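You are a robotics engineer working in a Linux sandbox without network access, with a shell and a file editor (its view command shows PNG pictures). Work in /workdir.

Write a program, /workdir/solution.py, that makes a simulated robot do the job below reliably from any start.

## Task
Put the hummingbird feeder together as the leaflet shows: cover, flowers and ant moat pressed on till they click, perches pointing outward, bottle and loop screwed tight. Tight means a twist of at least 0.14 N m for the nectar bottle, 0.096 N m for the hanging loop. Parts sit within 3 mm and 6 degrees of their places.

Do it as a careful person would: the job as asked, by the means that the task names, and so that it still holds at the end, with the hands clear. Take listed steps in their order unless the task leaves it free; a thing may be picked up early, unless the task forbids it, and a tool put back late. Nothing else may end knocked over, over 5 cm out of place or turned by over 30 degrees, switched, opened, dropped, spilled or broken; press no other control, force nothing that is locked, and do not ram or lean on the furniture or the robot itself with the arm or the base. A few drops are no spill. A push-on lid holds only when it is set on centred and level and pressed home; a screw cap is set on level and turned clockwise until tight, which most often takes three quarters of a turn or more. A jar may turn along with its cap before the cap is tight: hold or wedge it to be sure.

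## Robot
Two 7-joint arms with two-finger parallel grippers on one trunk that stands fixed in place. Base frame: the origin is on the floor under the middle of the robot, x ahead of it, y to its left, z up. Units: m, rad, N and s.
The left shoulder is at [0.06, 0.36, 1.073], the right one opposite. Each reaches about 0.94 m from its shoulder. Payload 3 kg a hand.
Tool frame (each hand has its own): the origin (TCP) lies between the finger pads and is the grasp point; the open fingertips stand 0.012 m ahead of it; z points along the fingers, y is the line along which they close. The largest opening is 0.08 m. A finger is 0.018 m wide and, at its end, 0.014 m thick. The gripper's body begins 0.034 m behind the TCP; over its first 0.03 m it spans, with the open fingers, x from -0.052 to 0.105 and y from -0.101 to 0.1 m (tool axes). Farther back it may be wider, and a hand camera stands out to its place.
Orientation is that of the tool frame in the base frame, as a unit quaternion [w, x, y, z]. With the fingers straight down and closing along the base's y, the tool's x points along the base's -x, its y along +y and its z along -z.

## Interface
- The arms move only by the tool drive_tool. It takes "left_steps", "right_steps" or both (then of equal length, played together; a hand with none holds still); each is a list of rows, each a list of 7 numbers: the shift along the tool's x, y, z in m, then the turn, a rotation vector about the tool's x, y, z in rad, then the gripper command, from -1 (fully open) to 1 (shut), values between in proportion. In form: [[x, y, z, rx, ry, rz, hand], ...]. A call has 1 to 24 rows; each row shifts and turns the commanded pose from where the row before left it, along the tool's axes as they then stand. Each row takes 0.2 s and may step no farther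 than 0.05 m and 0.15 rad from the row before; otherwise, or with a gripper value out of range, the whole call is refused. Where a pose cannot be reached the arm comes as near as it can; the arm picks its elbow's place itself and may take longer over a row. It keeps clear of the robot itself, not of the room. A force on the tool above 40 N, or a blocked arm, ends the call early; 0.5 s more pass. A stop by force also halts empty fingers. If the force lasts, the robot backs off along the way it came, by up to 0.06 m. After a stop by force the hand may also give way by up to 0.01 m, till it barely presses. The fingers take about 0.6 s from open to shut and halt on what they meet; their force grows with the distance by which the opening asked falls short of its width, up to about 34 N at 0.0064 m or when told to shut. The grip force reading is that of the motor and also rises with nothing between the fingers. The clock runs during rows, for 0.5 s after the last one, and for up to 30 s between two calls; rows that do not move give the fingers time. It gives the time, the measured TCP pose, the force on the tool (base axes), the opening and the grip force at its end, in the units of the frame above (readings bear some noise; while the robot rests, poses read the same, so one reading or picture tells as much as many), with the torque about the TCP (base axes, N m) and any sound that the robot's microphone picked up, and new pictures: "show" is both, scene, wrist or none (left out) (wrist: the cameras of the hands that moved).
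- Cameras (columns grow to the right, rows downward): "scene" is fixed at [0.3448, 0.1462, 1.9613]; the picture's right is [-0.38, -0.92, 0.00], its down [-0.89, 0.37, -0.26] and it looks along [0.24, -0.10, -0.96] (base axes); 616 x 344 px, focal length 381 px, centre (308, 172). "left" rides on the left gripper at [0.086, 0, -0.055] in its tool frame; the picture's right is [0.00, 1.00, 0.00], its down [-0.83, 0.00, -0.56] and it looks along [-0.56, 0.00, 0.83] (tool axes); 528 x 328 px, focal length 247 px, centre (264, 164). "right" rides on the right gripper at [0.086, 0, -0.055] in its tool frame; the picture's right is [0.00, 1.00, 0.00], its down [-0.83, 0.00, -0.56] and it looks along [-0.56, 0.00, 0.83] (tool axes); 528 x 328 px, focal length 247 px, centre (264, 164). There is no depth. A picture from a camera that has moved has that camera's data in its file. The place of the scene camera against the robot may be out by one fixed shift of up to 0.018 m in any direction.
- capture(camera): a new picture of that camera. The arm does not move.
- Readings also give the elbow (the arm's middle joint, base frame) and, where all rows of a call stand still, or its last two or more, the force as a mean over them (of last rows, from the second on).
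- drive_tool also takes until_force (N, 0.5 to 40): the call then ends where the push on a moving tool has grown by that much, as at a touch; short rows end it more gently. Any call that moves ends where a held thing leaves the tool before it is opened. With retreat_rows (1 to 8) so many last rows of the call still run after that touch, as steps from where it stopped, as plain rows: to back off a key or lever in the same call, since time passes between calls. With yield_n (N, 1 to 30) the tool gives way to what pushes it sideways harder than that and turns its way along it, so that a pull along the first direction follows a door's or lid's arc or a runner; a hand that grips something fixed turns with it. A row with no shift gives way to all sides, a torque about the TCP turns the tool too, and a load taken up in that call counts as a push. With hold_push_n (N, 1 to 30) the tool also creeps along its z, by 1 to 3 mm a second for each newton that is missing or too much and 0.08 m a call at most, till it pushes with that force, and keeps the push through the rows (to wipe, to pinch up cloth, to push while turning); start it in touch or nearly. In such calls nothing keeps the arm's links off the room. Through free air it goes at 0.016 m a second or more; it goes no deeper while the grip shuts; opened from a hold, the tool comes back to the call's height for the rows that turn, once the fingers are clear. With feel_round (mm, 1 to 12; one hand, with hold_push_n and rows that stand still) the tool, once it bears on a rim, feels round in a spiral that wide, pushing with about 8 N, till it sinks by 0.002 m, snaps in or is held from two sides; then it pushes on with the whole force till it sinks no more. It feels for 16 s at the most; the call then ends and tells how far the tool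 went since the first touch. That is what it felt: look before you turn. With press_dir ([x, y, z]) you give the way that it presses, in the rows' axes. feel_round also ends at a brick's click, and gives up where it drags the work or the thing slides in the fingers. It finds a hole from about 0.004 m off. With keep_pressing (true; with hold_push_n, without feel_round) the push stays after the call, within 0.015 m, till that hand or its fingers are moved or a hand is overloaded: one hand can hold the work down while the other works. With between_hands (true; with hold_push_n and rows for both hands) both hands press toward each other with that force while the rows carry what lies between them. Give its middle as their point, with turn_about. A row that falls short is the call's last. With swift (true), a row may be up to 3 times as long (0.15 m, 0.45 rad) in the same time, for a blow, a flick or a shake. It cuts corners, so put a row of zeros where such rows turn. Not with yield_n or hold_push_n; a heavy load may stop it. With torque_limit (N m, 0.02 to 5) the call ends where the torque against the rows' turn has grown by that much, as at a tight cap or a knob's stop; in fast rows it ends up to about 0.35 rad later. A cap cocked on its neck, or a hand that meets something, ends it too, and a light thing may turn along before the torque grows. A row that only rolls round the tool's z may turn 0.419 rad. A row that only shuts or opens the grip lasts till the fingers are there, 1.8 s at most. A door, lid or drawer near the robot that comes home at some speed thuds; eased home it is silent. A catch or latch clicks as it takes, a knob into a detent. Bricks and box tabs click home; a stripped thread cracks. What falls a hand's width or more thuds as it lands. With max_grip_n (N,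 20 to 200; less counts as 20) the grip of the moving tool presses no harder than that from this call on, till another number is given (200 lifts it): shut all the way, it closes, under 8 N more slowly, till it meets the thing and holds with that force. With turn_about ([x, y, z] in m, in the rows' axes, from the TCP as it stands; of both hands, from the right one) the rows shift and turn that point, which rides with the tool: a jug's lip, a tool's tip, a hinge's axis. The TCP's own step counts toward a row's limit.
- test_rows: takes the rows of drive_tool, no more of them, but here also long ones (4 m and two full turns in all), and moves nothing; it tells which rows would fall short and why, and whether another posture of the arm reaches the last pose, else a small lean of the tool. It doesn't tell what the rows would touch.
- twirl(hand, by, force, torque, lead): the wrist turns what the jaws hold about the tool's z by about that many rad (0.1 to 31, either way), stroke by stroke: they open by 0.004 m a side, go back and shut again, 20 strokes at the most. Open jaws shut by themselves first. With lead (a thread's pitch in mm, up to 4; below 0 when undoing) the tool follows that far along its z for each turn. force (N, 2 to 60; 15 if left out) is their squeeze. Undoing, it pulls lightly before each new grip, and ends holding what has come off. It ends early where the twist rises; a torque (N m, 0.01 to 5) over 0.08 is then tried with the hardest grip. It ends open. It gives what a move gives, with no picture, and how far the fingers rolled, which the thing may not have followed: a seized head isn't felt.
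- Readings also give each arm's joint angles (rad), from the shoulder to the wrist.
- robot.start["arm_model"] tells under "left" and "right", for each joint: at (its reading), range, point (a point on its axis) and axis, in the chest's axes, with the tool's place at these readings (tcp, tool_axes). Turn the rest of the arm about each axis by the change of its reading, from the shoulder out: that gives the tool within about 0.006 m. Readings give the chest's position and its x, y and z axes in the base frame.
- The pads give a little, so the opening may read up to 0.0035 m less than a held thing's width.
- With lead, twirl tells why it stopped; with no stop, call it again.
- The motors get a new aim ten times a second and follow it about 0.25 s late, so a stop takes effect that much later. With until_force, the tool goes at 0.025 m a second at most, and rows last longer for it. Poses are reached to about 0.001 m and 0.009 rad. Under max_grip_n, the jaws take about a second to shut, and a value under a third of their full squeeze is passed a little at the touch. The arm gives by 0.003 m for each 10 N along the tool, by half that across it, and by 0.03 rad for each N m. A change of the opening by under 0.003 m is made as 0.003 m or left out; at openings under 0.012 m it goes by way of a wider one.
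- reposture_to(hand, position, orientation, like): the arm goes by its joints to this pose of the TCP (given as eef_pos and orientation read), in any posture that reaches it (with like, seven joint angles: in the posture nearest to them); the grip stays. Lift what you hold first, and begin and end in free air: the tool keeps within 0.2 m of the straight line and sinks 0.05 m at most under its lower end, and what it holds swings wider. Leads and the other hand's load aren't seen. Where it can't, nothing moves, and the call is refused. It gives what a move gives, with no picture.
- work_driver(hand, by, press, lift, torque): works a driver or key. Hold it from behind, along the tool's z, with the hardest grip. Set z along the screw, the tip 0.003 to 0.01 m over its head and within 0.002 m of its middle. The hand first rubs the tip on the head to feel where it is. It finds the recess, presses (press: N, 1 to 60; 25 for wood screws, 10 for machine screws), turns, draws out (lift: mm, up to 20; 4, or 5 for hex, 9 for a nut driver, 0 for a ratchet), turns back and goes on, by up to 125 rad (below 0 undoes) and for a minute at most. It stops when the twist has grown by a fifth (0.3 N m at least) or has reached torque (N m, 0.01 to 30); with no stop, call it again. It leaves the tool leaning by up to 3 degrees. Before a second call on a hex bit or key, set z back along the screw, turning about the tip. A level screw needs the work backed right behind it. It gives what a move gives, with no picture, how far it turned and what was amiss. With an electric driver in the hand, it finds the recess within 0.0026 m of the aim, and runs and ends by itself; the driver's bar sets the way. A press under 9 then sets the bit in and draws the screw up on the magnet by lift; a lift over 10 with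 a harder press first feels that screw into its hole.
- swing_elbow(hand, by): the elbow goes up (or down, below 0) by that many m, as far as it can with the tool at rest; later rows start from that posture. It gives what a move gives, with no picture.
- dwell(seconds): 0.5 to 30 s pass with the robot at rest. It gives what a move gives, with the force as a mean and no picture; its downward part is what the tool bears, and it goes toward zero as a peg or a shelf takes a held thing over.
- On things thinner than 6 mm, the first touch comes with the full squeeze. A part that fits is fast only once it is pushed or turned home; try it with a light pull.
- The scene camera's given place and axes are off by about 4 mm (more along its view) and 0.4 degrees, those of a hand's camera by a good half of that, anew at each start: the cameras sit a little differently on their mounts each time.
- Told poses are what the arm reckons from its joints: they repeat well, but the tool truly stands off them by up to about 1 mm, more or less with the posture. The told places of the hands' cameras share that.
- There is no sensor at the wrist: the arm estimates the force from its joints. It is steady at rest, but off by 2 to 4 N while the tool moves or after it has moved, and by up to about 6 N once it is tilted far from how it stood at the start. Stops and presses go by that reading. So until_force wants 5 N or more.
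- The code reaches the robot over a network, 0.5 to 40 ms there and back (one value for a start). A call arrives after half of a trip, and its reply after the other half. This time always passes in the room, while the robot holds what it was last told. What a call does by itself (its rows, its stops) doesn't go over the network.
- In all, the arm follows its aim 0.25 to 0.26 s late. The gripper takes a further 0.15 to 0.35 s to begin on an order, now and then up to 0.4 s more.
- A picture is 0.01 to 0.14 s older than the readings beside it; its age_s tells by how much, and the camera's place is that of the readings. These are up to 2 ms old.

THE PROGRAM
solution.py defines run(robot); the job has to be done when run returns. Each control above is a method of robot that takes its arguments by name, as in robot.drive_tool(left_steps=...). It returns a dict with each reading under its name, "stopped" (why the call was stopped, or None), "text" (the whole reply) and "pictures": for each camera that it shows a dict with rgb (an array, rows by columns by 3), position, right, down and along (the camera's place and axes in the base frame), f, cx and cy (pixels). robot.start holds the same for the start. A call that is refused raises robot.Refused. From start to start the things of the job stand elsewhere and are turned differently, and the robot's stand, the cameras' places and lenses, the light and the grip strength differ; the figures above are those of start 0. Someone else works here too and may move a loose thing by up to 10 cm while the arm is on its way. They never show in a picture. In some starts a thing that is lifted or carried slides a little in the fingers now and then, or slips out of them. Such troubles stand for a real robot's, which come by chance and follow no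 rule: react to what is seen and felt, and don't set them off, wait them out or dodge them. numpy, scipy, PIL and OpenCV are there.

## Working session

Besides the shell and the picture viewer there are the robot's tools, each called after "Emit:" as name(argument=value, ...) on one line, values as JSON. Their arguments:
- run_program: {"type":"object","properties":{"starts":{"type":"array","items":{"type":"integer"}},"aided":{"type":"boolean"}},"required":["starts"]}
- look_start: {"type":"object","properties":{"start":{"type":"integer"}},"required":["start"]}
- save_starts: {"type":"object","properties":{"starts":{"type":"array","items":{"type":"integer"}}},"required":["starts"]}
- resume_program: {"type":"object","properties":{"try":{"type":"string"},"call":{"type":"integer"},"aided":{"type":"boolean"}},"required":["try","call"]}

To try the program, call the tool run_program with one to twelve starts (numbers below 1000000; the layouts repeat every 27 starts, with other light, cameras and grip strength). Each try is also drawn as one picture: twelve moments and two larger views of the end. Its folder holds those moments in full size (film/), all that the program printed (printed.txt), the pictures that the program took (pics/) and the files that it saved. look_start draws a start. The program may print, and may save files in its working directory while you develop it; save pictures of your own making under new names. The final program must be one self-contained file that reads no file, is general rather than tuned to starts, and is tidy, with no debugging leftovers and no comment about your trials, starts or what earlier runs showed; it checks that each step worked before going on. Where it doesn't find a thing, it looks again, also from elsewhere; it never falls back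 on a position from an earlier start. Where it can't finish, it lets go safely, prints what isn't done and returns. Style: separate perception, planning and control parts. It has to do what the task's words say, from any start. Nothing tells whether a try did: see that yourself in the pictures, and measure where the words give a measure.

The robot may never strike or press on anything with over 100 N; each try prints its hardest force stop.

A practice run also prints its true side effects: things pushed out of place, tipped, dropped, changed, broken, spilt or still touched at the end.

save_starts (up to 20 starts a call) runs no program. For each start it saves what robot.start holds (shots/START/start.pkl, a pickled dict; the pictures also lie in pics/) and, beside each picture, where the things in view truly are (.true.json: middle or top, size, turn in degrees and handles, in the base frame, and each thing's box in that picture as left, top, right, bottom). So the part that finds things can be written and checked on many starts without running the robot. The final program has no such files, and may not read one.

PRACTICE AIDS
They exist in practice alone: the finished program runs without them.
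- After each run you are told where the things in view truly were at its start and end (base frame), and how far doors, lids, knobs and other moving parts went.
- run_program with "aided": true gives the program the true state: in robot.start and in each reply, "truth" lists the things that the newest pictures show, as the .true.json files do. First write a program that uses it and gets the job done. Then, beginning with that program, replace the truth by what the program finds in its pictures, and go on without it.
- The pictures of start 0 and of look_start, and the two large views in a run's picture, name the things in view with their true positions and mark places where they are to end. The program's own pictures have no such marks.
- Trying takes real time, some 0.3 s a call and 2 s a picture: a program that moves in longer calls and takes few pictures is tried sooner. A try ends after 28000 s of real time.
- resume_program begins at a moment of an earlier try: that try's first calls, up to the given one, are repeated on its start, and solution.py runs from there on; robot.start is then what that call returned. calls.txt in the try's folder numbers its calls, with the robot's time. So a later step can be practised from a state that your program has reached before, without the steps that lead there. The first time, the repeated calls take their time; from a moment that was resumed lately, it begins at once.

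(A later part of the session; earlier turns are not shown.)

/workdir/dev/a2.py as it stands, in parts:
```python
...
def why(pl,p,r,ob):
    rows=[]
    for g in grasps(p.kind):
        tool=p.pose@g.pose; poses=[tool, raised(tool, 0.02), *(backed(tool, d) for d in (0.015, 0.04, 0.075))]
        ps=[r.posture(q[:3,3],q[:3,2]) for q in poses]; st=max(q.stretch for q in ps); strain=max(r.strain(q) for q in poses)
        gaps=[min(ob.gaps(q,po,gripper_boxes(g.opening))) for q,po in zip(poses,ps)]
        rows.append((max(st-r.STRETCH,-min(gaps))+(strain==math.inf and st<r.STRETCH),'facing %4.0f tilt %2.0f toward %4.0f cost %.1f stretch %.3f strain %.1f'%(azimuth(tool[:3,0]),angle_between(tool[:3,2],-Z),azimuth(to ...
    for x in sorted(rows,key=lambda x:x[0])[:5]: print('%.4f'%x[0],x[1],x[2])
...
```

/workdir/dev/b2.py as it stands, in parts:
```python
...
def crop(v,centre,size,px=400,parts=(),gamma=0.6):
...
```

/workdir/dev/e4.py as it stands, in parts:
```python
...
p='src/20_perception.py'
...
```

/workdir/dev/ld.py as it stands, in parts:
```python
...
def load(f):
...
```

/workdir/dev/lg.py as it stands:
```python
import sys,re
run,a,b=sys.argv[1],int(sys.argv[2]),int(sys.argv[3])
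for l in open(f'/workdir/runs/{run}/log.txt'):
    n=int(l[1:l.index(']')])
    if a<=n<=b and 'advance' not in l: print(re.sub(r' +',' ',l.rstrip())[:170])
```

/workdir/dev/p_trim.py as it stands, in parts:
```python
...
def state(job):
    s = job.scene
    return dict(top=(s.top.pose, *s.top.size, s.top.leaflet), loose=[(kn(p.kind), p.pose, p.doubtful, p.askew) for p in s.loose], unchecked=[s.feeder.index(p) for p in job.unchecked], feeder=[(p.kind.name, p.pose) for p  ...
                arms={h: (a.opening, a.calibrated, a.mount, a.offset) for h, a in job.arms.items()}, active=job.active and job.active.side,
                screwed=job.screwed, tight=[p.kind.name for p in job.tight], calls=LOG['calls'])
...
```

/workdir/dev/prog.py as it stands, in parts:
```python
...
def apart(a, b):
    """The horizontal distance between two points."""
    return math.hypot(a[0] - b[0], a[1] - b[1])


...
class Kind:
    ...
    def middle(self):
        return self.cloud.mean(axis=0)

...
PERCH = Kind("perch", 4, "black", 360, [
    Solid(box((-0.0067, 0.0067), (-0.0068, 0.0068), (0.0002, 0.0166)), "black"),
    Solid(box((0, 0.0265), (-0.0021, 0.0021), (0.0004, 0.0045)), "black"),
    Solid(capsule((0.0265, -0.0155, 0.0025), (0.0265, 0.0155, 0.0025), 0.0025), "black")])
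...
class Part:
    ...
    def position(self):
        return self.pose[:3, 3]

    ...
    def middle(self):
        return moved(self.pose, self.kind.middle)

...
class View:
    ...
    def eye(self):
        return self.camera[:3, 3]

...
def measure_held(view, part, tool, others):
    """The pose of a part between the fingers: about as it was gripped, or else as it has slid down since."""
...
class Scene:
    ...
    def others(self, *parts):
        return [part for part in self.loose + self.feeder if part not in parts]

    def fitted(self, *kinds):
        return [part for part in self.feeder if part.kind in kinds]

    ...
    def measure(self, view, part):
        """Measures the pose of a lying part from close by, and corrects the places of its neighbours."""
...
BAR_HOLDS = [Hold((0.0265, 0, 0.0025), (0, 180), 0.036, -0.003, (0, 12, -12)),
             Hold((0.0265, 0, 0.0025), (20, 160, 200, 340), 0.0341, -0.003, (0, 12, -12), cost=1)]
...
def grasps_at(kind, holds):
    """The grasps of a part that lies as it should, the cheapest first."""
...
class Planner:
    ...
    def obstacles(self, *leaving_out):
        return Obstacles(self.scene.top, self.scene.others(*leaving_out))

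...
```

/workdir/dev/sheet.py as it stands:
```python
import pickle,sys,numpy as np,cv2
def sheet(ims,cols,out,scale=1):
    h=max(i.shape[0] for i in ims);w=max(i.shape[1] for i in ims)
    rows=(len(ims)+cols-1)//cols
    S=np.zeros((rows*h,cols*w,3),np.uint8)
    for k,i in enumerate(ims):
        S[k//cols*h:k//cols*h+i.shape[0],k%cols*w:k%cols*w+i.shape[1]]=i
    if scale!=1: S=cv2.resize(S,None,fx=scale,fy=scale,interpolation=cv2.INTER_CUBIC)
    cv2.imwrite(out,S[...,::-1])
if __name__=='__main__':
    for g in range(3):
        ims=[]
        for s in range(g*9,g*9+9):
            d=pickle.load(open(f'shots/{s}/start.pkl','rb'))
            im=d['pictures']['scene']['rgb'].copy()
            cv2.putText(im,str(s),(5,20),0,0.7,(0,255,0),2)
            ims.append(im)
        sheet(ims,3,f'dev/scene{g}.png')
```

View /workdir/dev/a.png

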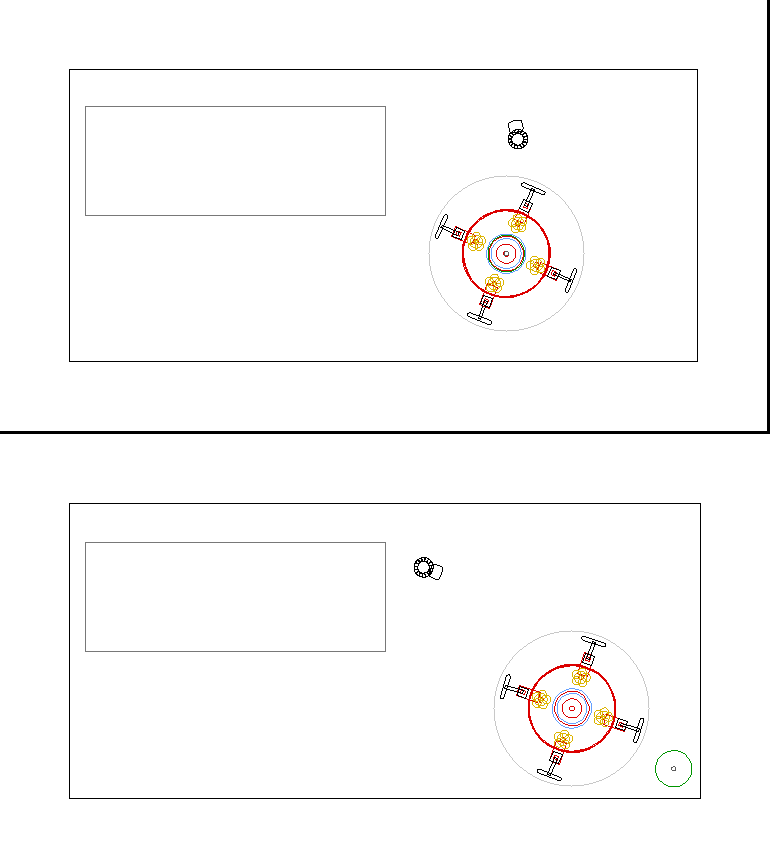

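```bash
cd /workdir/dev; grep -h calib ../runs/041_start5/log.txt; python lg.py 041_start5 150 240 | grep -v elbow; cat i8.py
```

```text
[34]  calib right True [-1.3 -2.7  2.5] [-5.5  3.6 -2.6] top 0.8838 0.92/1893
[75]  calib left False [0. 0. 0.] [0. 0. 0.] top 0.8880 
[118]  calib left False [0. 0. 0.] [0. 0. 0.] top 0.8880 
[162]  calib left False [0. 0. 0.] [0. 0. 0.] top 0.8880 
[376]  calib left False [0. 0. 0.] [0. 0. 0.] top 0.8880 
[415]  calib left False [0. 0. 0.] [0. 0. 0.] top 0.8880 
[498]  calib left False [0. 0. 0.] [0. 0. 0.] top 0.8880 
[595]  calib left False [0. 0. 0.] [0. 0. 0.] top 0.8880 
[152] held [-0.2 -0.8 0.1] [ 0.4 0. -1.1] w 0.0137 err [1.6 0.3 3.1] yaw 0.6 tilt 0/0 0.90/198
[152] feeder base turn -0.2 [ 0.7537 -0.2528 0.888 ] err [0.7 0.2 2.9] yaw -0.1 tilt 0/0 0.72/97
[157] press 6 -0.1 False
[158] press 9 -0.1 False
[162] feeder base turn -0.2 [ 0.7548 -0.2528 0.888 ] err [0.8 0.2 2.9] yaw -0.3 tilt 0/0 0.67/89
[162] confirm err [1.6 0.3 3.3] yaw -0.2 tilt 0/0 rel 0.0 0.79/174
[162] MOVE left perch lay cost 0.3 [0.757 0.323] -> [0.733 0.14 ] pitch 0 t559
[162] calib left False [0. 0. 0.] [0. 0. 0.] top 0.8880
[165] measure perch err [-0.7 -1.2 3.3] yaw 0.2 tilt 0/0 0.99/177
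[173] text ['stopped in row 22 (left hand): the held thing left the tool; the commanded pose is now the measured one']
[173] ! carry_out a part has slipped out of the left hand
[173] SETBACK a part has slipped out of the left hand
[194] stock top 0.888 per[0.74 0.14] cov[ 0.73 -0.07] flo[0.65 0.16] flo[0.67 0.07] flo[0.73 0.04] flo[0.69 0.29] bot[ 0.89 -0.45] moa[ 0.74 -0.46] loo[ 0.94 -0.26]
[203] inspect perch 4 askew False fitted False [0.74 0.143 0.894] lean 0 err [ 0.9 -2.8 5.3] yaw 1.1 tilt 0/151 0.22/471 0.24/508 0.22/458
[213] inspect cover 4 askew False fitted False [ 0.734 -0.064 0.896] lean 0 err [ 0.5 -0. 4. ] yaw -29.3 tilt 0/0 0.97/1038 0.97/1037 0.97/1038
[213] MOVE right perch seat cost 2.9 [0.74 0.143] -> [ 0.762 -0.178] pitch 20 t665
[215] measure perch err [ 0. -0.9 5.3] yaw -0.7 tilt 0/151 0.66/152
[225] held [-0.7 -0.2 -0.5] [-0.5 0.4 1.3] w 0.0137 err [1.1 0.8 6.2] yaw -0.7 tilt 0/152 0.74/72
[225] feeder base turn -0.2 [ 0.7548 -0.2529 0.888 ] err [0.8 0.1 2.9] yaw -0.5 tilt 0/0 0.92/203
[230] press 6 12.3 False
[231] press 9 11.7 False
[232] text ['the right tool went since the first touch: [0.0022, 0.0032, -0.0163]', 'stopped in row 2 (right hand): it sank and bears again, or is held from two sides; th
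[232] search z 0.9062 False
[233] press 9 -4.4 False
[236] feeder base turn -1.5 [ 0.7542 -0.2646 0.888 ] err [ 1.2 -0.6 2.9] yaw -1.1 tilt 0/0 0.73/144
[236] ! confirm the perch is not seen in its place 0.22/172
[236] ! carry_out the perch is not seen in its place
[236] SETBACK the perch is not seen in its place
from ld import *
from b2 import crop
def show(f,size=0.07):
    o,t=load(f); s,p,*vs=o; T=Traces(vs,p.kind,s.others(p),s.top); c=p.middle.copy(); print('guess',c.round(3),[v.eye.round(2) for v in vs])
    t0=time.time(); s.inspect(vs,p); print(p.kind.name,p.askew,p.middle.round(3),'lean %.0f'%p.kind.lean(p.pose[2,:3]),'%.1fs'%(time.time()-t0),[(x['centre'],x['yaw'],x['tilt']) for x in t if p.kind.name in x['name'] and apart(x['centre'],c)<0.08])
    ims=[crop(v,c,size,300,[p]) for v in vs]
    for v,m in zip(vs,T.maps):
        v.rgb=np.repeat((127+127*m)[...,None],3,2).astype(np.uint8); ims.append(crop(v,c,size,300,[p],gamma=1))
    return ims
if __name__=='__main__':
    ims=[]
    for a in sys.argv[1:]:
        run,n=a.split(':'); ims+=show(f'/workdir/runs/{run}/d{int(n):04d}_inspect.pkl')
    sheet(ims,4,'a.png')
```

```bash
cd /workdir/dev; for d in ../runs/041_start*; do echo $d $(grep -c 'calib.*False' $d/log.txt) $(grep -c 'calib.*True' $d/log.txt); done
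```

```text
../runs/041_start10 0 2
../runs/041_start14 0 2
../runs/041_start17 4 1
../runs/041_start19 8 1
../runs/041_start20 0 2
../runs/041_start21 0 2
../runs/041_start22 0 2
../runs/041_start24 0 2
../runs/041_start25 0 2
../runs/041_start26 0 2
../runs/041_start5 7 1
../runs/041_start7 0 2
```

```bash
cd /workdir/dev; grep -h calib ../runs/041_start17/log.txt ../runs/041_start19/log.txt | cut -c1-100; OMP_NUM_THREADS=1 python i8.py 041_start5:203 041_start17:706
```

```text
[34]  calib right True [-2.6 -1.2 -0.6] [-0.8 -0.5  0.4] top 0.8847 0.93/1895
[149]  calib left False [0. 0. 0.] [0. 0. 0.] top 0.8840 
[194]  calib left False [0. 0. 0.] [0. 0. 0.] top 0.8840 
[369]  calib left False [0. 0. 0.] [0. 0. 0.] top 0.8840 
[450]  calib left False [0. 0. 0.] [0. 0. 0.] top 0.8840 
[33]  calib right True [ 0.7  1.  -1.2] [-2.9 -1.2  1.5] top 0.8851 0.96/1907
[134]  calib left False [0. 0. 0.] [0. 0. 0.] top 0.8840 
[176]  calib left False [0. 0. 0.] [0. 0. 0.] top 0.8840 
[205]  calib left False [0. 0. 0.] [0. 0. 0.] top 0.8840 
[260]  calib left False [0. 0. 0.] [0. 0. 0.] top 0.8840 
[302]  calib left False [0. 0. 0.] [0. 0. 0.] top 0.8840 
[450]  calib left False [0. 0. 0.] [0. 0. 0.] top 0.8840 
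[477]  calib left False [0. 0. 0.] [0. 0. 0.] top 0.8840 
[529]  calib left False [0. 0. 0.] [0. 0. 0.] top 0.8840 
guess [0.741 0.142 0.894] [array([0.7 , 0.06, 1.04]), array([0.6 , 0.18, 1.11]), array([0.75, 0.18, 1.11]), array([0.84, 0.14, 1.03])]
perch False [0.74  0.143 0.894] lean 0 1.9s [([0.739, 0.145, 0.891], -133.0, 151)]
guess [ 0.878 -0.2    0.893] [array([ 0.73, -0.07,  1.08]), array([ 0.71, -0.05,  1.  ]), array([ 0.73, -0.23,  1.11]), array([ 0.83, -0.33,  1.  ]), array([ 0.91, -0.2 ,  1.06])]
loop True [ 0.927 -0.19   0.898] lean 22 2.8s [([0.936, -0.198, 0.893], 4.0, 102)]
```

View /workdir/dev/a.png

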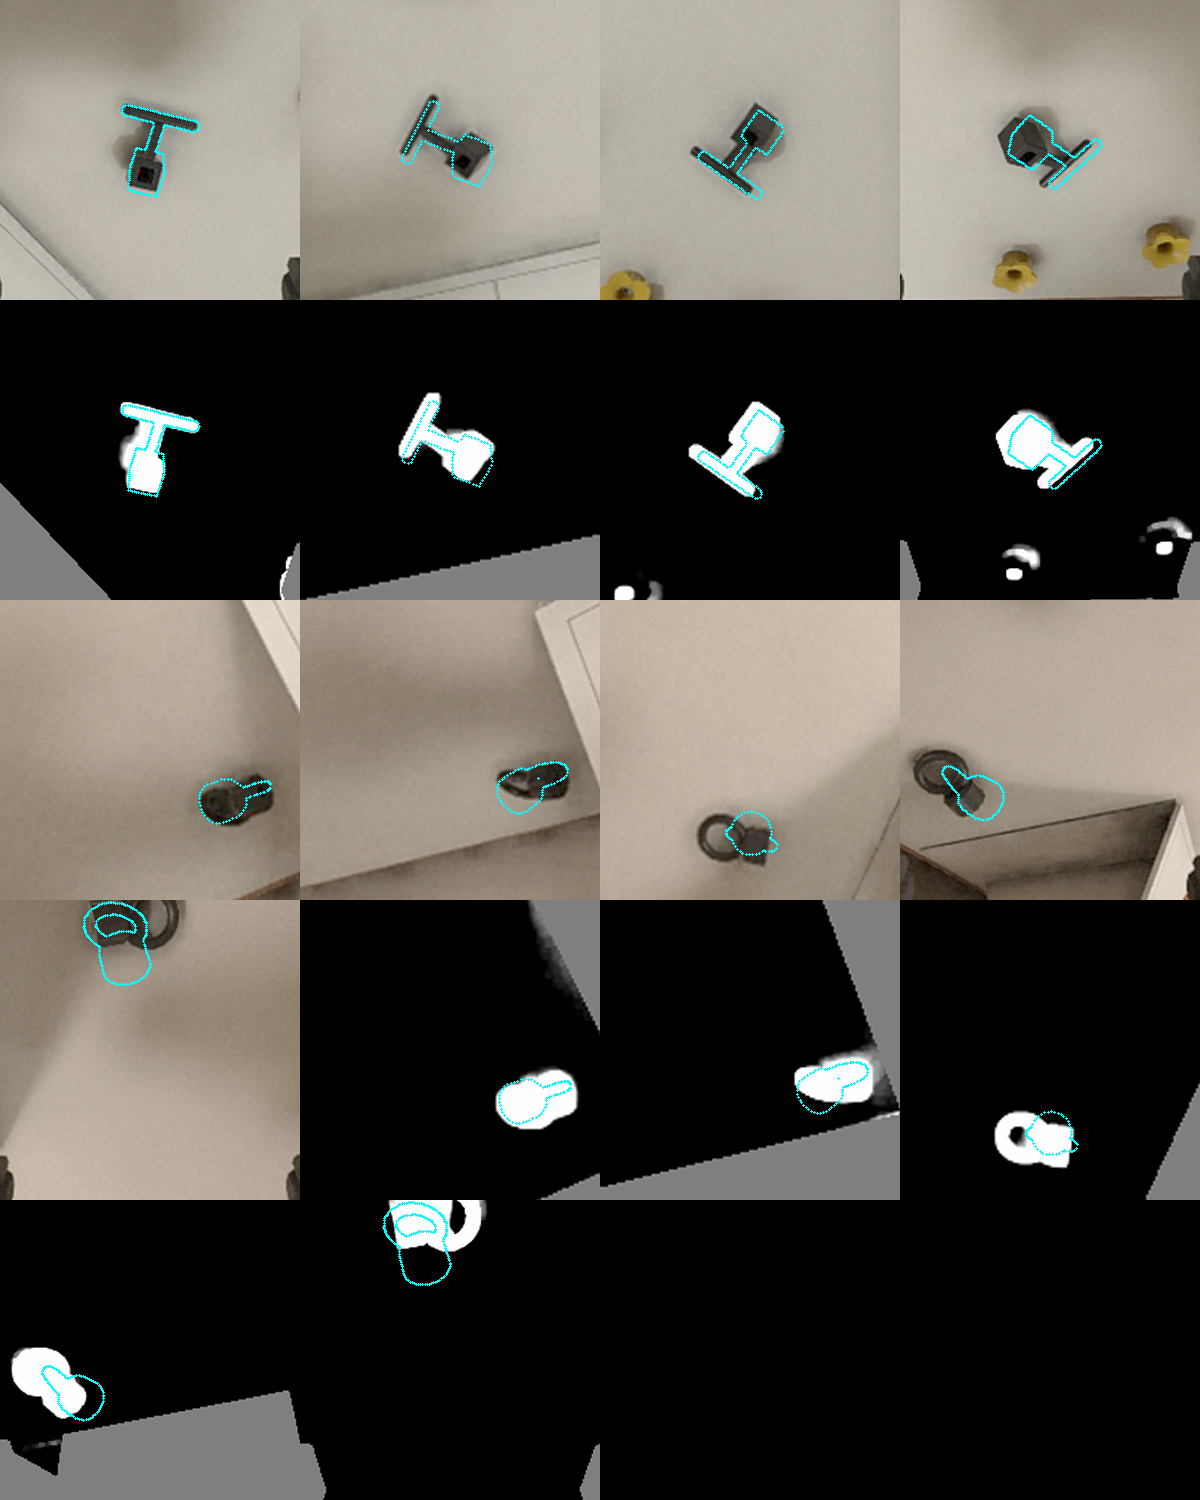

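```bash
cd /workdir/dev; python lg.py 041_start17 278 310 | grep -v elbow; echo; python lg.py 041_start5 455 575 | grep -v elbow | grep -v stock; echo; python lg.py 041_start26 250 300 | grep -v elbow;  grep -A2 TRIM ../runs/041_start26/log.txt | cut -c1-140
```

```text
[279] press 6 3.6 False
[280] press 9 -1.5 False
[281] text ['heard: snap']
[281] press 14 -1.0 True
[285] feeder cover turn -0.5 [ 0.7248 -0.3834 0.906 ] err [-0.2 -0.4 0. ] yaw 0.2 tilt 0/0 0.83/264
[285] confirm err [ 0.5 -0.1 -0.3] yaw 0.3 tilt 0/0 rel 20.4 0.94/103
[285] MOVE right flower seat cost 1.5 [0.785 0.052] -> [ 0.771 -0.385] pitch 20 t743
[287] measure flower err [ 3.1 -0.7 -0.8] yaw 0.5 tilt 0/0 0.98/84
[296] held [0.6 0.2 0.3] [-0.1 -0.2 -0.1] w 0.0256 err [ 2.4 -1.1 -1.4] yaw 0.6 tilt 1/1 0.83/103
[296] feeder cover turn 0.8 [ 0.7243 -0.3835 0.906 ] err [-0.7 -0.5 0. ] yaw 1.0 tilt 0/0 0.76/204
[301] press 6 5.6 False
[302] press 9 5.6 False
[303] text ['the right tool went since the first touch: [-0.0037, -0.0008, -0.0053]', 'stopped in row 2 (right hand): it sank and bears again, or is held from two sides; 
[303] search z 0.9355 False
[304] press 14 1.6 False
[305] press 21 0.1 False
[306] press 28 -1.5 False
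[307] text ['stopped in row 5 (right hand): the force on the tool passed its limit at 52 N (the readings are from after the stop); the commanded pose is now the measured 
[307] press 34 -3.8 False
[309] ! check_load the flower has shifted between the fingers 0.11/100 0.17/100 0.04/100
[309] ! carry_out the flower has shifted between the fingers
[309] SETBACK the flower has shifted between the fingers

[458] inspect flower 4 askew True fitted False [0.685 0.019 0.894] lean 179 err [0.4 0.1 3.5] yaw -35.5 tilt 179/180 1.00/287 0.41/278 1.00/287
[458] MOVE right flower lay cost 8.2 [0.685 0.019] -> [ 0.688 -0.063] pitch 46 t1289
[463] measure flower err [0.6 0.6 3.4] yaw -35.8 tilt 179/180 0.98/86
[469] ! carry_out the fingers missed the flower
[469] SETBACK the fingers missed the flower
[498] inspect flower 4 askew True fitted False [0.684 0.019 0.895] lean 178 0.93/289 0.41/283 0.38/284
[498] MOVE left flower lay cost 8.3 [0.684 0.019] -> [ 0.688 -0.046] pitch 46 t1376
[498] calib left False [0. 0. 0.] [0. 0. 0.] top 0.8880
[503] measure flower 1.00/86
[531] inspect flower 4 askew True fitted False [ 0.69 -0.055 0.9 ] lean 74 err [ 0.4 -0.2 4.6] yaw 12.6 tilt 74/73 0.65/280 0.78/278 0.78/280
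[531] MOVE right flower lay cost 1.9 [ 0.69 -0.055] -> [ 0.688 -0.055] pitch 29 t1439
[534] measure flower err [ 1.6 -0.1 4.2] yaw 10.2 tilt 74/73 0.94/88
[542] text ['stopped in row 20 (right hand): the held thing left the tool; the commanded pose is now the measured one']
[542] ! carry_out a part has slipped out of the right hand
[542] SETBACK a part has slipped out of the right hand
[572] inspect flower 4 askew False fitted False [ 0.682 -0.036 0.897] lean 0 err [2.1 0.6 3.2] yaw -0.6 tilt 0/0 0.41/287 0.40/280 0.40/280
[572] MOVE right flower seat cost 0.7 [ 0.682 -0.036] -> [ 0.71 -0.249] pitch 0 t1516
[575] measure flower err [1.6 0.8 3.2] yaw -0.4 tilt 0/0 0.96/92

[258] held [0.9 0.4 0.9] [-0. 0.2 -0.1] w 0.0257 err [ 0. -1.5 0.6] yaw -30.1 tilt 0/0 0.51/102
[258] feeder cover turn 0.0 [0.6597 0.0764 0.908 ] err [ 1.7 -0.6 2. ] yaw 0.0 tilt 0/0 0.73/185
[263] press 6 5.0 False
[264] press 9 -1.7 False
[265] text ['heard: snap']
[265] press 14 -1.7 True
[269] feeder cover turn 2.5 [0.6611 0.0757 0.908 ] err [ 2.1 -1.3 2. ] yaw 2.5 tilt 0/0 0.50/255
[269] ! confirm the flower is not seen in its place 0.19/100
[269] ! carry_out the flower is not seen in its place
[269] SETBACK the flower is not seen in its place
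[292] stock top 0.886 flo[ 0.7 -0.07] flo[0.59 0.28] flo[0.6 0.34] bot[ 0.89 -0.35] moa[ 0.69 -0.44] loo[ 0.75 -0.37]
[292] MOVE left flower seat cost 0.7 [0.592 0.276] -> [0.705 0.075] pitch 0 t777
[295] measure flower err [ 1. -0.9 1.2] yaw -0.1 tilt 0/0 1.00/88
[360] TRIM [0.734 0.074 0.892] skew -1.1
[360]  trimmed skew -1.1
[360] TRIM [0.663 0.15  0.892] skew 0.8
[362]  feeder base turn 0.0 [0.6599 0.0775 0.886 ] err [-0.1  0.5  0.9] yaw -0.4 tilt 0/0 0.58/171
[362]  confirm err [0.8 1.4 1.3] yaw -1.2 tilt 0/0 rel -1.8 0.94/128
--
[362] TRIM [0.586 0.081 0.892] skew 0.3
[364]  feeder base turn 0.0 [0.6588 0.0754 0.886 ] err [-1.2 -1.6  0.9] yaw -0.4 tilt 0/0 0.60/177
[364]  confirm err [-1.  -0.2  1.3] yaw -0.3 tilt 0/0 rel 1.1 0.91/130
--
[364] TRIM [0.656 0.002 0.892] skew -0.1
[367]  feeder base turn 0.2 [0.6603 0.0766 0.886 ] err [ 0.3 -0.4  0.9] yaw -0.1 tilt 0/0 0.62/203
[367]  confirm err [-0.  -1.3  1.3] yaw -0.5 tilt 0/0 rel 4.6 0.73/126
--
[618] TRIM [0.74  0.039 0.892] skew -1.1
[618]  trimmed skew -1.1
[618] TRIM [0.713 0.14  0.892] skew -1.8
[618]  trimmed skew -1.8
[618] TRIM [0.612 0.113 0.892] skew 1.1
[620]  feeder base turn -0.6 [0.675  0.0762 0.886 ] err [-1.  -0.8  0.9] yaw -0.9 tilt 0/0 0.58/148
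[620]  confirm err [-0.2  1.3  1.4] yaw -0.0 tilt 0/0 rel 3.9 0.98/133
--
[630] TRIM [0.637 0.013 0.892] skew 0.9
[633]  feeder base turn -0.1 [0.6759 0.0764 0.886 ] err [-0.1 -0.6  0.9] yaw -1.1 tilt 0/0 0.57/159
[633]  confirm err [-1.5  0.4  1.4] yaw -0.0 tilt 0/0 rel 3.1 0.75/130
```

```bash
cd /workdir/dev; cat b2.py; cat > f2.py <<'E'
from ld import *
from b2 import crop
ims=[]
for a in sys.argv[1:]:
    run,n,tag=a.split(':'); o,t=load(f'/workdir/runs/{run}/d{int(n):04d}_{tag}.pkl'); s,v,p=o[:3]
    ims.append(crop(v,p.middle,0.06,400,[p]))
    if tag=='measure': s.measure(v,p)
    elif tag=='held': p.pose=measure_held(v,p,o[3],s.others(p))
    ims.append(crop(v,p.middle,0.06,400,[p])); print(p.middle.round(4),[(x['centre'],x['yaw'],x['tilt']) for x in t if p.kind.name in x['name'] and apart(x['centre'],p.middle)<0.03], 'eye',v.eye.round(3),'look',v.camera[:3,2].round(2))
sheet(ims,4,'a.png')
E
OMP_NUM_THREADS=1 python f2.py 041_start17:287:measure 041_start17:296:held 041_start17:309:held 041_start5:463:measure 2>&1 | tail; grep -h 'measure \|held' ../runs/041_start17/log.txt | cut -c1-150
```

```text
from ld import *
def crop(v,centre,size,px=400,parts=(),gamma=0.6):
    c=v.project(np.array([centre]))[0]; r=size*v.focal/v.local(np.array([centre]))[0,2]; k=px/2/r
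    M=np.array([[k,0,px/2-c[0]*k],[0,k,px/2-c[1]*k]])
    im=(255*(cv2.warpAffine(v.rgb,M,(px,px),flags=cv2.INTER_CUBIC)/255.)**gamma).astype(np.uint8)
    for p in parts:
        solids=p.solids()
        for col in {s.colour for s in solids if s.sharp}:
            try: _,q,_=outline(v,[s for s in solids if s.colour==col])
            except Exception: continue
            for x in ((q-c)*k+px/2).round().astype(int): cv2.circle(im,tuple(x.tolist()),1,(0,255,255),-1)
    return im
if __name__=='__main__':
    ims=[]
    for run,a,b in (('035_start14',526,536),('035_start18',None,500),('035_start8',None,514)):
        fs=sorted(glob.glob(f'/workdir/runs/{run}/d*_measure.pkl')); f=[x for x in fs if int(x[-16:-12])<b][-1]
        o,t=load(f); ims.append(crop(o[1],o[2].middle,0.03))
        o,t=load(f'/workdir/runs/{run}/d{b:04d}_held.pkl'); s,v,p,tool=o
        p.pose=measure_held(v,p,tool,s.others(p))
        ims.append(crop(v,p.position,0.035)); ims.append(crop(v,p.position-0.01*Z,0.05,parts=[p,s.feeder[-1]]))
    sheet(ims,3,'/workdir/dev/a.png',1)
[0.7873 0.0512 0.8927] [([0.785, 0.052, 0.892], -43.0, 0)] eye [0.657 0.059 0.993] look [ 0.81 -0.06 -0.58]
[ 0.7716 -0.384   0.978 ] [([0.77, -0.383, 0.978], -56.0, 1)] eye [ 0.675 -0.352  1.009] look [ 0.77 -0.27 -0.58]
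Traceback (most recent call last):
  File "/workdir/dev/f2.py", line 8, in <module>
    elif tag=='held': p.pose=measure_held(v,p,o[3],s.others(p))
                             ~~~~~~~~~~~~^^^^^^^^^^^^^^^^^^^^^^
  File "/workdir/dev/prog.py", line 916, in measure_held
    raise Trouble(f"the {part.kind.name} has shifted between the fingers")
prog.Trouble: the flower has shifted between the fingers
[34]  measure cover err [3.9 0.6 0. ] yaw -0.1 tilt 0/0 1.00/257
[36]  measure base err [ 0.5  0.1 -1.1] yaw 0.0 tilt 0/0 0.80/353
[45]    text ['stopped in row 1 (right hand): the held thing left the tool; the commanded pose is now the measured one']
[76]  measure base err [-0.3  0.4 -1.1] yaw -0.1 tilt 0/0 0.81/350
[94]  measure perch err [ 1.2 -0.1 -0.7] yaw -0.5 tilt 0/0 0.90/174
[100]  held [ 0.1 -0.  -0.2] [ 0.  -0.2  0.4] w 0.0138 err [ 0.9 -0.3 -0.9] yaw -0.7 tilt 0/0 0.98/196
[111]  measure perch err [ 1.  -0.2 -0.7] yaw -0.1 tilt 0/0 0.95/166
[127]  measure perch err [ 1.1 -0.4 -0.7] yaw 0.0 tilt 0/0 0.84/188
[130]  measure perch err [ 0.8 -0.2 -0.7] yaw -0.2 tilt 0/0 0.91/174
[139]  held [-0.2 -0.7 -0.2] [ 0.  -0.1 -0.2] w 0.0138 err [ 0.9 -1.1 -1.3] yaw 0.5 tilt 0/0 0.56/194
[153]  measure perch err [ 1.3 -0.  -0.7] yaw -0.3 tilt 0/0 0.89/174
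[169]  measure perch err [ 1.8  0.1 -0.7] yaw 0.1 tilt 0/0 0.87/198
[173]  measure perch err [ 1.4  0.5 -0.7] yaw 0.2 tilt 0/0 0.92/164
[184]  held [0.1 0.4 0.1] [-0.3  0.   0.9] w 0.0138 err [ 0.3  0.5 -0.8] yaw -0.6 tilt 0/1 0.98/193
[198]  measure perch err [ 1.4  0.  -0.7] yaw -0.3 tilt 0/0 0.95/171
[213]  measure perch err [ 1.8  0.  -0.7] yaw -0.4 tilt 0/0 0.94/197
[217]  measure perch err [ 1.4  0.2 -0.7] yaw -0.1 tilt 0/0 0.93/164
[226]  held [ 0.2 -0.5  0.7] [ 0.1 -0.1 -0.1] w 0.0138 err [ 1.6 -0.6 -0.2] yaw 0.4 tilt 1/2 0.93/191
[239]  measure cover err [ 0.7 -0.1  0. ] yaw -0.2 tilt 0/0 1.00/300
[243]  measure cover err [0.7 0.1 0. ] yaw 0.7 tilt 0/0 1.00/300
[252]  held [0.6 0.3 0.3] [ 0.2 -0.   0.3] w 0.049 err [ 0.7 -0.7 -0.1] yaw -0.5 tilt 0/0 1.00/112
[265]  measure flower err [ 1.5  0.2 -0.8] yaw 0.6 tilt 0/0 1.00/89
[274]  held [0.9 0.4 0.7] [-0. -0.  1.] w 0.0243 err [ 0.2 -1.5 -1.8] yaw 0.5 tilt 0/0 0.98/94
[287]  measure flower err [ 3.1 -0.7 -0.8] yaw 0.5 tilt 0/0 0.98/84
[296]  held [0.6 0.2 0.3] [-0.1 -0.2 -0.1] w 0.0256 err [ 2.4 -1.1 -1.4] yaw 0.6 tilt 1/1 0.83/103
[303]    text ['the right tool went since the first touch: [-0.0037, -0.0008, -0.0053]', 'stopped in row 2 (right hand): it sank and bears again, or i
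[349]  measure flower err [ 2.6 -1.1 -0.8] yaw 2.0 tilt 0/0 0.94/87
[358]  held [0.3 0.2 0.1] [ 0.  -0.1  0.1] w 0.0259 err [ 1.7 -1.5 -1. ] yaw 2.0 tilt 0/0 0.92/104
[373]  measure flower err [ 2.5 -0.3 -0.8] yaw -1.0 tilt 0/0 0.87/89
[387]  measure flower err [ 2.4  0.1 -0.8] yaw -0.5 tilt 0/0 0.70/103
[390]  measure flower err [ 1.5 -0.6 -0.8] yaw 1.2 tilt 0/0 1.00/89
[398]    text ['stopped in row 8 (right hand): the held thing left the tool; the commanded pose is now the measured one']
[431]  measure flower err [ 2.   0.5 -0.8] yaw 0.8 tilt 0/0 0.93/88
[440]  held [ 0.5 -0.8  0.5] [0.1 0.1 0.1] w 0.0246 err [ 1.3  0.2 -1.4] yaw -0.2 tilt 0/0 0.98/100
[447]    text ['the right tool went since the first touch: [-0.0002, -0.0006, -0.0065]', 'heard: snap', 'stopped in row 2 (right hand): it sank and be
[454]  measure flower err [-0.  -1.2 -0.8] yaw 0.5 tilt 0/0 1.00/89
[470]  measure flower err [-0.1 -1.  -0.8] yaw 0.4 tilt 0/0 0.92/104
[474]  measure flower err [ 1.5 -1.  -0.8] yaw 0.3 tilt 0/0 1.00/87
[483]  held [ 0.2 -0.4 -0.3] [ 0.1 -0.1 -0.7] w 0.0255 err [ 0.7  0.1 -0.6] yaw 0.4 tilt 0/0 0.86/94
[516]  measure bottle err [-0.1 -1.  -1.3] yaw 0.8 tilt 90/90 0.77/343
[525]  held [ 0.6  0.2 -0.1] [ 0.1 -0.3  0.1] w 0.0553 err [ 1.3  0.6 -0.9] yaw -0.3 tilt 0/1 0.75/240
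[611]  measure moat err [ 0.3 -1.4 -0.5] yaw 0.2 tilt 0/0 0.67/173
[620]  held [ 0.8  0.4 -0.5] [-0.  -0.4  0.1] w 0.0519 err [-0.4 -0.6 -0.6] yaw 0.5 tilt 1/1 0.71/195
[633]  measure loop err [ 2.1  1.3 -1.1] yaw -2.4 tilt 106/102 0.27/187 0.30/123 0.41/183
[635]  measure loop err [ 1.7  1.1 -1.1] yaw -2.0 tilt 106/102 0.43/129 0.39/117 0.41/145
[659]  measure loop err [ 2.   1.6 -1.1] yaw -2.1 tilt 106/102 0.34/121 0.41/112 0.33/146
[661]  measure loop err [ 1.8  1.6 -1.1] yaw -1.7 tilt 106/102 0.33/129 0.46/115 0.33/137
[684]  measure loop err [ 1.6  2.6 -1.1] yaw 3.9 tilt 106/102 0.45/118 0.49/125 0.43/170
[686]  measure loop err [ 1.2  1.6 -1.1] yaw 4.0 tilt 106/102 0.25/162 0.32/159 0.34/193
[708]  measure loop err [-6.   8.9  2.3] yaw 91.5 tilt 129/102 0.31/142
[730]   ! measure the loop is not where it was 0.11/236 0.10/238 0.12/219
```

```bash
cd /workdir/dev; cat y1.py; python y1.py 041_start26 | tail -40; cat > f3.py <<'E'
from a2 import *
import a2
for n in (360,618):
    s,pl=state('041_start26',n); p=max(s.fitted(PERCH),key=lambda p:p.position[0]); print(p.position,s.top.leaflet[0])
    a2.grasps=lambda k:grasps_at(PERCH,BAR_HOLDS)
    for r in pl.reaches: why(pl,p,r,pl.obstacles(p)); print()
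E
OMP_NUM_THREADS=1 python f3.py
```

```text
import sys,glob,pickle,numpy as np
w=lambda a,p:(a+p/2)%p-p/2
for run in sys.argv[1:]:
  for d in sorted(glob.glob(f'/workdir/runs/{run}*')):
    print(d); last=None; base=None
    for f in sorted(glob.glob(d+'/d*_*.pkl')):
        T=pickle.load(open(f,'rb'))[1]; B=[t for t in T if 'base' in t['name']]
        if not B: continue
        b=B[0]; out={}
        for t in T:
            if 'perch' in t['name'] and abs(t['centre'][2]-0.899)<0.003:
                v=np.subtract(t['centre'],b['centre']); k=round((np.degrees(np.arctan2(v[1],v[0])))/90)%4
                out[k]=int(w(t['yaw']-b['yaw'],90))
        if out and (last is None or any(abs(out[k]-last.get(k,99))>1 for k in out)):
            print('  ',f.split('/')[-1][1:-4],'base',b['yaw'],out); last={**(last or {}),**out}
/workdir/runs/041_start26
   0132_feeder base 176.0 {3: 0}
   0155_feeder base 176.0 {3: 0, 2: 0}
   0177_feeder base 176.0 {3: 0, 1: 1, 2: 0}
   0223_feeder base 177.0 {0: 0, 3: -1, 1: 1, 2: 0}
   0246_feeder base 177.0 {0: -4, 3: 5, 1: -2, 2: 2}
   0377_feeder base 178.0 {0: -4, 3: 1, 1: -1, 2: 1}
   0519_feeder base 167.0 {0: 0, 3: 0, 1: 0, 2: 3}
   0571_feeder base 166.0 {0: 6, 3: 0, 1: 1, 2: 2}
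   0584_feeder base 166.0 {0: 9, 3: 0, 1: 1, 2: 2}
   0598_feeder base 165.0 {0: 11, 3: 1, 1: 2, 2: 3}
   0615_feeder base 150.0 {0: 9, 3: 2, 1: 4, 2: 3}
   0630_feeder base 150.0 {0: 8, 3: 2, 1: 3, 2: 0}
   0643_feeder base 150.0 {0: 8, 3: -2, 1: 3, 2: 0}
[0.73392882 0.07366744 0.892     ] [0.77500904 0.37868803 0.886     ]
0.0040 facing  176 tilt 10 toward   -4 cost 0.3 stretch 0.637 strain 0.0 [-4.   7.2  3.1 22.6 30. ]
0.0040 facing  176 tilt 20 toward   -4 cost 0.6 stretch 0.605 strain 0.0 [-4.  -4.  -4.   8.7 30. ]
0.0040 facing -164 tilt 20 toward   16 cost 1.6 stretch 0.619 strain 0.0 [-4.  -4.  -4.  12.6 26.9]
0.0055 facing  156 tilt 20 toward  -24 cost 1.6 stretch 0.601 strain 0.1 [-5.5 -4.  -4.  12.1 27.3]
0.0060 facing   -4 tilt  0 toward  -94 cost 0.0 stretch 0.678 strain 0.0 [-6. -6. -6. -6. -6.]

0.0040 facing  176 tilt 10 toward   -4 cost 0.3 stretch 0.707 strain 0.7 [-4.   7.2  3.1 22.6 30. ]
0.0040 facing  176 tilt 20 toward   -4 cost 0.6 stretch 0.680 strain 0.1 [-4.  -4.  -4.   8.7 30. ]
0.0040 facing -164 tilt 20 toward   16 cost 1.6 stretch 0.669 strain 0.1 [-4.  -4.  -4.  12.6 26.9]
0.0055 facing  156 tilt 20 toward  -24 cost 1.6 stretch 0.698 strain 0.5 [-5.5 -4.  -4.  12.1 27.3]
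0.0060 facing   -4 tilt 10 toward   -4 cost 0.3 stretch 0.707 strain 0.7 [-6.  -6.  -6.  -6.   5.4]

[0.73978694 0.03886384 0.89204315] [0.77500904 0.37868803 0.886     ]
0.0430 facing  -11 tilt 20 toward  -11 cost 1.6 stretch 0.624 strain 0.0 [-43.  -35.6 -32.1 -17.1  -4. ]
0.0430 facing  169 tilt 20 toward  -11 cost 1.6 stretch 0.624 strain 0.0 [-43.  -35.6 -32.1 -17.1  -4. ]
0.0435 facing  149 tilt 20 toward  -31 cost 0.6 stretch 0.622 strain 0.0 [-43.5 -35.1 -31.1 -17.1  -4. ]
0.0435 facing  -31 tilt 20 toward  -31 cost 0.6 stretch 0.622 strain 0.4 [-43.5 -35.1 -31.1 -17.1  -4. ]
0.0457 facing  129 tilt 20 toward  -51 cost 1.6 stretch 0.630 strain 0.0 [-45.7 -40.1 -36.8 -21.1  -4. ]

0.0040 facing  169 tilt 20 toward  -11 cost 1.6 stretch 0.662 strain 0.0 [-4. -4. -4. -4. -4.]
0.0060 facing  -11 tilt 20 toward  -11 cost 1.6 stretch 0.662 strain 0.0 [-6. -6. -6. -4. -4.]
0.0066 facing  169 tilt 10 toward  -11 cost 1.3 stretch 0.687 strain 0.1 [-6.6 -4.  -4.  -4.  -4. ]
0.0066 facing  -11 tilt 10 toward  -11 cost 1.3 stretch 0.687 strain 0.1 [-6.6 -6.  -6.  -6.  -4. ]
0.0089 facing  149 tilt 20 toward  -31 cost 0.6 stretch 0.682 strain 0.0 [-8.9 -6.  -6.  -4.  -4. ]
```

```bash
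cd /workdir/dev; python lg.py 041_start26 470 620 | grep 'feeder\|MOVE\|screw\|search\|press' | cut -c1-120 | head -70
```

```text
[472] MOVE right moat seat cost 0.6 [ 0.692 -0.439] -> [0.667 0.082] pitch 0 t1203
[484] feeder bottle turn 0.0 [0.6677 0.0819 0.918 ] err [ 0.7 -0.1 1. ] yaw -2.0 tilt 0/0 0.64/226
[489] press 6 1.1 False
[490] press 14 2.1 False
[491] press 21 0.9 True
[495] feeder bottle turn 0.0 [0.6686 0.0824 0.9179] err [0.6 0.4 0.9] yaw -2.0 tilt 0/0 0.88/104
[495] MOVE right loop seat cost 2.3 [ 0.747 -0.373] -> [0.669 0.082] pitch 20 t1269
[508] feeder moat turn 0.0 [0.6682 0.081 1.0254] err [ 0.2 -1. 0.9] yaw -0.0 tilt 0/0 0.84/31
[513] press 6 6.5 False
[514] press 9 6.5 False
[515] search z 1.0608 False
[516] press 9 0.7 False
[519] feeder moat turn 0.0 [0.6701 0.081 1.0255] err [1.1 0. 1. ] yaw -0.0 tilt 0/0 0.69/147
[523] feeder base turn 0.8 [0.6699 0.0816 0.886 ] err [0.9 0.6 0.9] yaw -1.0 tilt 0/0 0.90/325
[530] screw 180 z 1.0820 F 14.7
[531] feeder base turn 0.3 [0.6703 0.0809 0.886 ] err [ 0.3 -0.1 0.9] yaw -0.8 tilt 0/0 0.67/351
[536] feeder base turn -0.2 [0.6708 0.081 0.886 ] err [ 0.8 -0. 0.9] yaw -1.0 tilt 0/0 0.91/320
[543] screw 180 z 1.0815 F 15.8
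[544] feeder base turn -0.4 [0.6715 0.0816 0.886 ] err [0.5 0.6 0.9] yaw -0.4 tilt 0/0 0.73/331
[549] feeder base turn -0.2 [0.6718 0.0812 0.886 ] err [0.8 0.2 0.9] yaw -0.6 tilt 0/0 0.90/319
[556] screw 180 z 1.0816 F 14.1
[557] feeder base turn -0.0 [0.6723 0.0812 0.886 ] err [0.3 0.2 0.9] yaw -0.6 tilt 0/0 0.72/335
[563] feeder base turn -0.1 [0.6722 0.08 0.886 ] err [ 0.2 -1. 0.9] yaw -0.8 tilt 0/0 0.73/334
[570] screw 180 z 1.0804 F 17.9
[571] feeder base turn -0.9 [0.6736 0.0791 0.886 ] err [ 0.6 -0.9 0.9] yaw -1.6 tilt 0/0 0.87/354
[576] feeder base turn 0.2 [0.6736 0.0794 0.886 ] err [ 0.6 -0.6 0.9] yaw -1.4 tilt 0/0 0.75/320
[583] screw 180 z 1.0806 F 16.9
[584] feeder base turn -0.1 [0.6744 0.0785 0.886 ] err [ 1.4 -1.5 0.9] yaw -1.6 tilt 0/0 0.89/349
[589] feeder base turn 0.3 [0.6739 0.0783 0.886 ] err [ 0.9 -0.7 0.9] yaw -1.3 tilt 0/0 0.74/329
[593] screw 135 z 1.0805 F 15.4
[594] feeder base turn -0.3 [0.6746 0.0776 0.886 ] err [ 0.6 -0.4 0.9] yaw -1.5 tilt 0/0 0.79/366
[595] screw 15 z 1.0805 F 15.6
[596] feeder base turn -0.1 [0.6746 0.0774 0.886 ] err [ 0.6 -0.6 0.9] yaw -1.6 tilt 0/0 0.84/345
[597] screw 15 z 1.0804 F 17.1
[598] feeder base turn -0.1 [0.675 0.0775 0.886 ] err [ 1. -0.5 0.9] yaw -0.8 tilt 0/0 0.84/353
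[599] screw 15 z 1.0804 F 14.7
[600] feeder base turn -0.5 [0.6755 0.0774 0.886 ] err [ 0.5 -0.6 0.9] yaw -1.2 tilt 0/0 0.90/367
[605] feeder base turn 0.1 [0.6748 0.0774 0.886 ] err [ 0.8 -0.6 0.9] yaw -1.2 tilt 0/0 0.75/327
[612] screw 15 z 1.0797 F 14.4
[613] feeder base turn -5.3 [0.6753 0.0757 0.886 ] err [ 0.3 -1.3 0.9] yaw -0.4 tilt 0/0 0.72/336
[614] screw 15 z 1.0797 F 14.9
[615] feeder base turn -8.9 [0.6761 0.0761 0.886 ] err [ 0.1 -0.9 0.9] yaw -0.3 tilt 0/0 0.69/344
[620] feeder base turn -0.6 [0.675 0.0762 0.886 ] err [-1. -0.8 0.9] yaw -0.9 tilt 0/0 0.58/148
```

```bash
cd /workdir/dev; python y1.py 041_start1 041_start20 041_start21 041_start22 041_start24 041_start25 041_start7 | cut -c1-70 | awk '/runs/{print; next} {print}' | head -120
```

```text
/workdir/runs/041_start10
   0129_feeder base 177.0 {3: 0}
   0151_feeder base 178.0 {3: -1, 2: -1}
   0248_feeder base 178.0 {1: 0, 3: -1, 2: -1}
   0310_feeder base 178.0 {0: 0, 1: -1, 3: -1, 2: -2}
   0519_feeder base 165.0 {0: 1, 1: 0, 3: 0, 2: 0}
   0593_feeder base 165.0 {0: -1, 1: 1, 3: 0, 2: 0}
/workdir/runs/041_start14
   0110_feeder base 176.0 {1: 1}
   0132_feeder base 176.0 {2: 0, 1: 1}
   0174_feeder base 176.0 {2: 0, 3: -1, 1: 1}
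   0219_feeder base 176.0 {2: 0, 3: -1, 1: 1, 0: 1}
   0444_feeder base 176.0 {2: 0, 3: -1, 1: -1, 0: -1}
   0605_feeder base 162.0 {2: -1, 3: 1, 1: 0, 0: 0}
/workdir/runs/041_start17
   0109_feeder base -94.0 {2: 1}
   0149_feeder base -94.0 {2: 1, 3: 0}
   0194_feeder base -94.0 {2: 1, 3: 0, 1: 1}
   0236_feeder base -94.0 {2: 1, 3: 0, 1: 1, 0: 0}
   0263_feeder base -94.0 {2: -3, 3: 0, 1: 0, 0: 7}
   0309_held base -93.0 {2: -3, 3: -1, 1: 1, 0: 5}
   0506_feeder base -93.0 {2: -3, 3: -1, 1: 0, 0: -1}
   0592_feeder base -95.0 {2: -2, 3: 0, 1: 2, 0: 0}
/workdir/runs/041_start19
   0071_feeder base -2.0 {3: 0}
   0092_feeder base -2.0 {3: 0, 2: 0}
   0260_feeder base -2.0 {3: 0, 2: 0, 1: 1}
   0348_feeder base -3.0 {3: 1, 2: 0, 1: 0, 0: 1}
/workdir/runs/041_start20
   0220_feeder base 93.0 {1: 1}
   0244_feeder base 93.0 {3: 0, 1: 1}
   0266_feeder base 93.0 {3: 1, 2: 0, 1: 1}
   0285_feeder base 93.0 {0: 0, 3: 1, 2: 0, 1: 1}
   0308_feeder base 94.0 {0: 0, 3: 4, 2: 0, 1: -4}
   0411_feeder base 93.0 {0: 0, 3: 2, 2: 0, 1: -4}
   0425_feeder base 93.0 {0: 0, 3: 2, 2: 0, 1: -2}
   0452_feeder base 94.0 {0: 2, 3: 2, 2: 0, 1: -1}
   0488_feeder base 93.0 {0: 2, 3: 2, 2: 2, 1: 0}
   0611_feeder base 79.0 {0: 0, 3: 1, 2: 2, 1: 0}
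   0619_feeder base 78.0 {0: 1, 3: 3, 2: 3, 1: 1}
   0681_feeder base 71.0 {0: 1, 3: 3, 2: -2, 1: 1}
   0694_feeder base 71.0 {0: 1, 3: 0, 2: -2, 1: 1}
/workdir/runs/041_start21
   0160_feeder base 175.0 {1: 2}
   0179_feeder base 175.0 {1: 2, 2: 0}
   0200_feeder base 174.0 {1: 2, 2: 1, 0: 1}
   0240_feeder base 175.0 {3: 0, 1: 1, 2: 0, 0: 0}
   0263_feeder base 175.0 {3: 1, 1: -3, 2: -1, 0: 0}
   0305_feeder base 174.0 {3: 2, 1: -1, 2: 0, 0: 0}
   0441_feeder base 173.0 {3: 0, 1: 1, 2: 0, 0: 0}
   0473_feeder base 159.0 {3: 1, 1: 1, 2: 2, 0: 0}
   0622_feeder base 151.0 {3: 3, 1: 1, 2: 2, 0: -1}
/workdir/runs/041_start22
   0112_feeder base -93.0 {1: 0}
   0135_feeder base -93.0 {1: 1, 2: 0}
   0173_feeder base -93.0 {0: 1, 1: 1, 2: 0}
   0215_feeder base -93.0 {3: 0, 0: 1, 1: 1, 2: 0}
   0610_feeder base -114.0 {3: 2, 0: 2, 1: 2, 2: 1}
/workdir/runs/041_start24
   0144_feeder base 177.0 {2: -1}
   0185_feeder base 177.0 {2: -1, 1: -1}
   0207_feeder base 177.0 {2: 0, 1: 0, 0: 0}
   0244_feeder base 177.0 {3: 0, 2: 0, 1: -1, 0: 0}
   0268_feeder base 177.0 {3: -3, 2: 7, 1: 0, 0: -7}
   0374_feeder base 178.0 {3: -2, 2: 2, 1: 0, 0: -7}
   0513_feeder base 165.0 {3: -1, 2: 2, 1: 0, 0: -5}
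   0610_feeder base 159.0 {3: 1, 2: 2, 1: 0, 0: -5}
   0612_feeder base 151.0 {3: 2, 2: 3, 1: 1, 0: -3}
   0628_feeder base 151.0 {3: -4, 2: 3, 1: 1, 0: -3}
/workdir/runs/041_start25
   0145_feeder base -94.0 {1: 1}
   0166_feeder base -94.0 {1: 2, 2: 0}
   0204_feeder base -93.0 {0: -1, 1: 1, 2: -1}
   0245_feeder base -93.0 {0: 0, 1: 1, 2: -1, 3: -1}
   0267_feeder base -93.0 {0: -3, 1: -5, 2: 3, 3: 4}
   0411_feeder base -92.0 {0: -3, 1: -6, 2: 2, 3: 1}
   0429_feeder base -92.0 {0: -3, 1: -3, 2: 2, 3: 1}
   0454_feeder base -93.0 {0: -2, 1: 0, 2: 2, 3: 2}
   0479_feeder base -93.0 {0: -2, 1: 0, 2: 2, 3: 0}
   0615_stock base -105.0 {0: 1, 1: 1, 2: 3, 3: 0}
   0726_feeder base -113.0 {0: 1, 1: 1, 2: 1, 3: 0}
/workdir/runs/041_start7
   0108_feeder base 86.0 {1: 0}
   0129_feeder base 86.0 {1: 0, 2: 0}
   0167_feeder base 85.0 {0: 1, 1: 1, 2: 1}
   0207_feeder base 86.0 {0: 0, 3: -1, 1: 0, 2: 0}
   0297_feeder base 86.0 {0: 0, 3: 1, 1: 0, 2: 1}
   0375_feeder base 85.0 {0: 0, 3: -5, 1: 4, 2: 0}
   0492_feeder base 72.0 {0: 0, 3: -2, 1: 4, 2: 1}
   0517_feeder base 71.0 {0: 1, 3: 0, 1: 4, 2: 1}
   0610_feeder base 62.0 {0: 2, 3: 1, 1: -4, 2: 2}
   0620_feeder base 62.0 {0: 2, 3: 1, 1: -1, 2: 2}
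```

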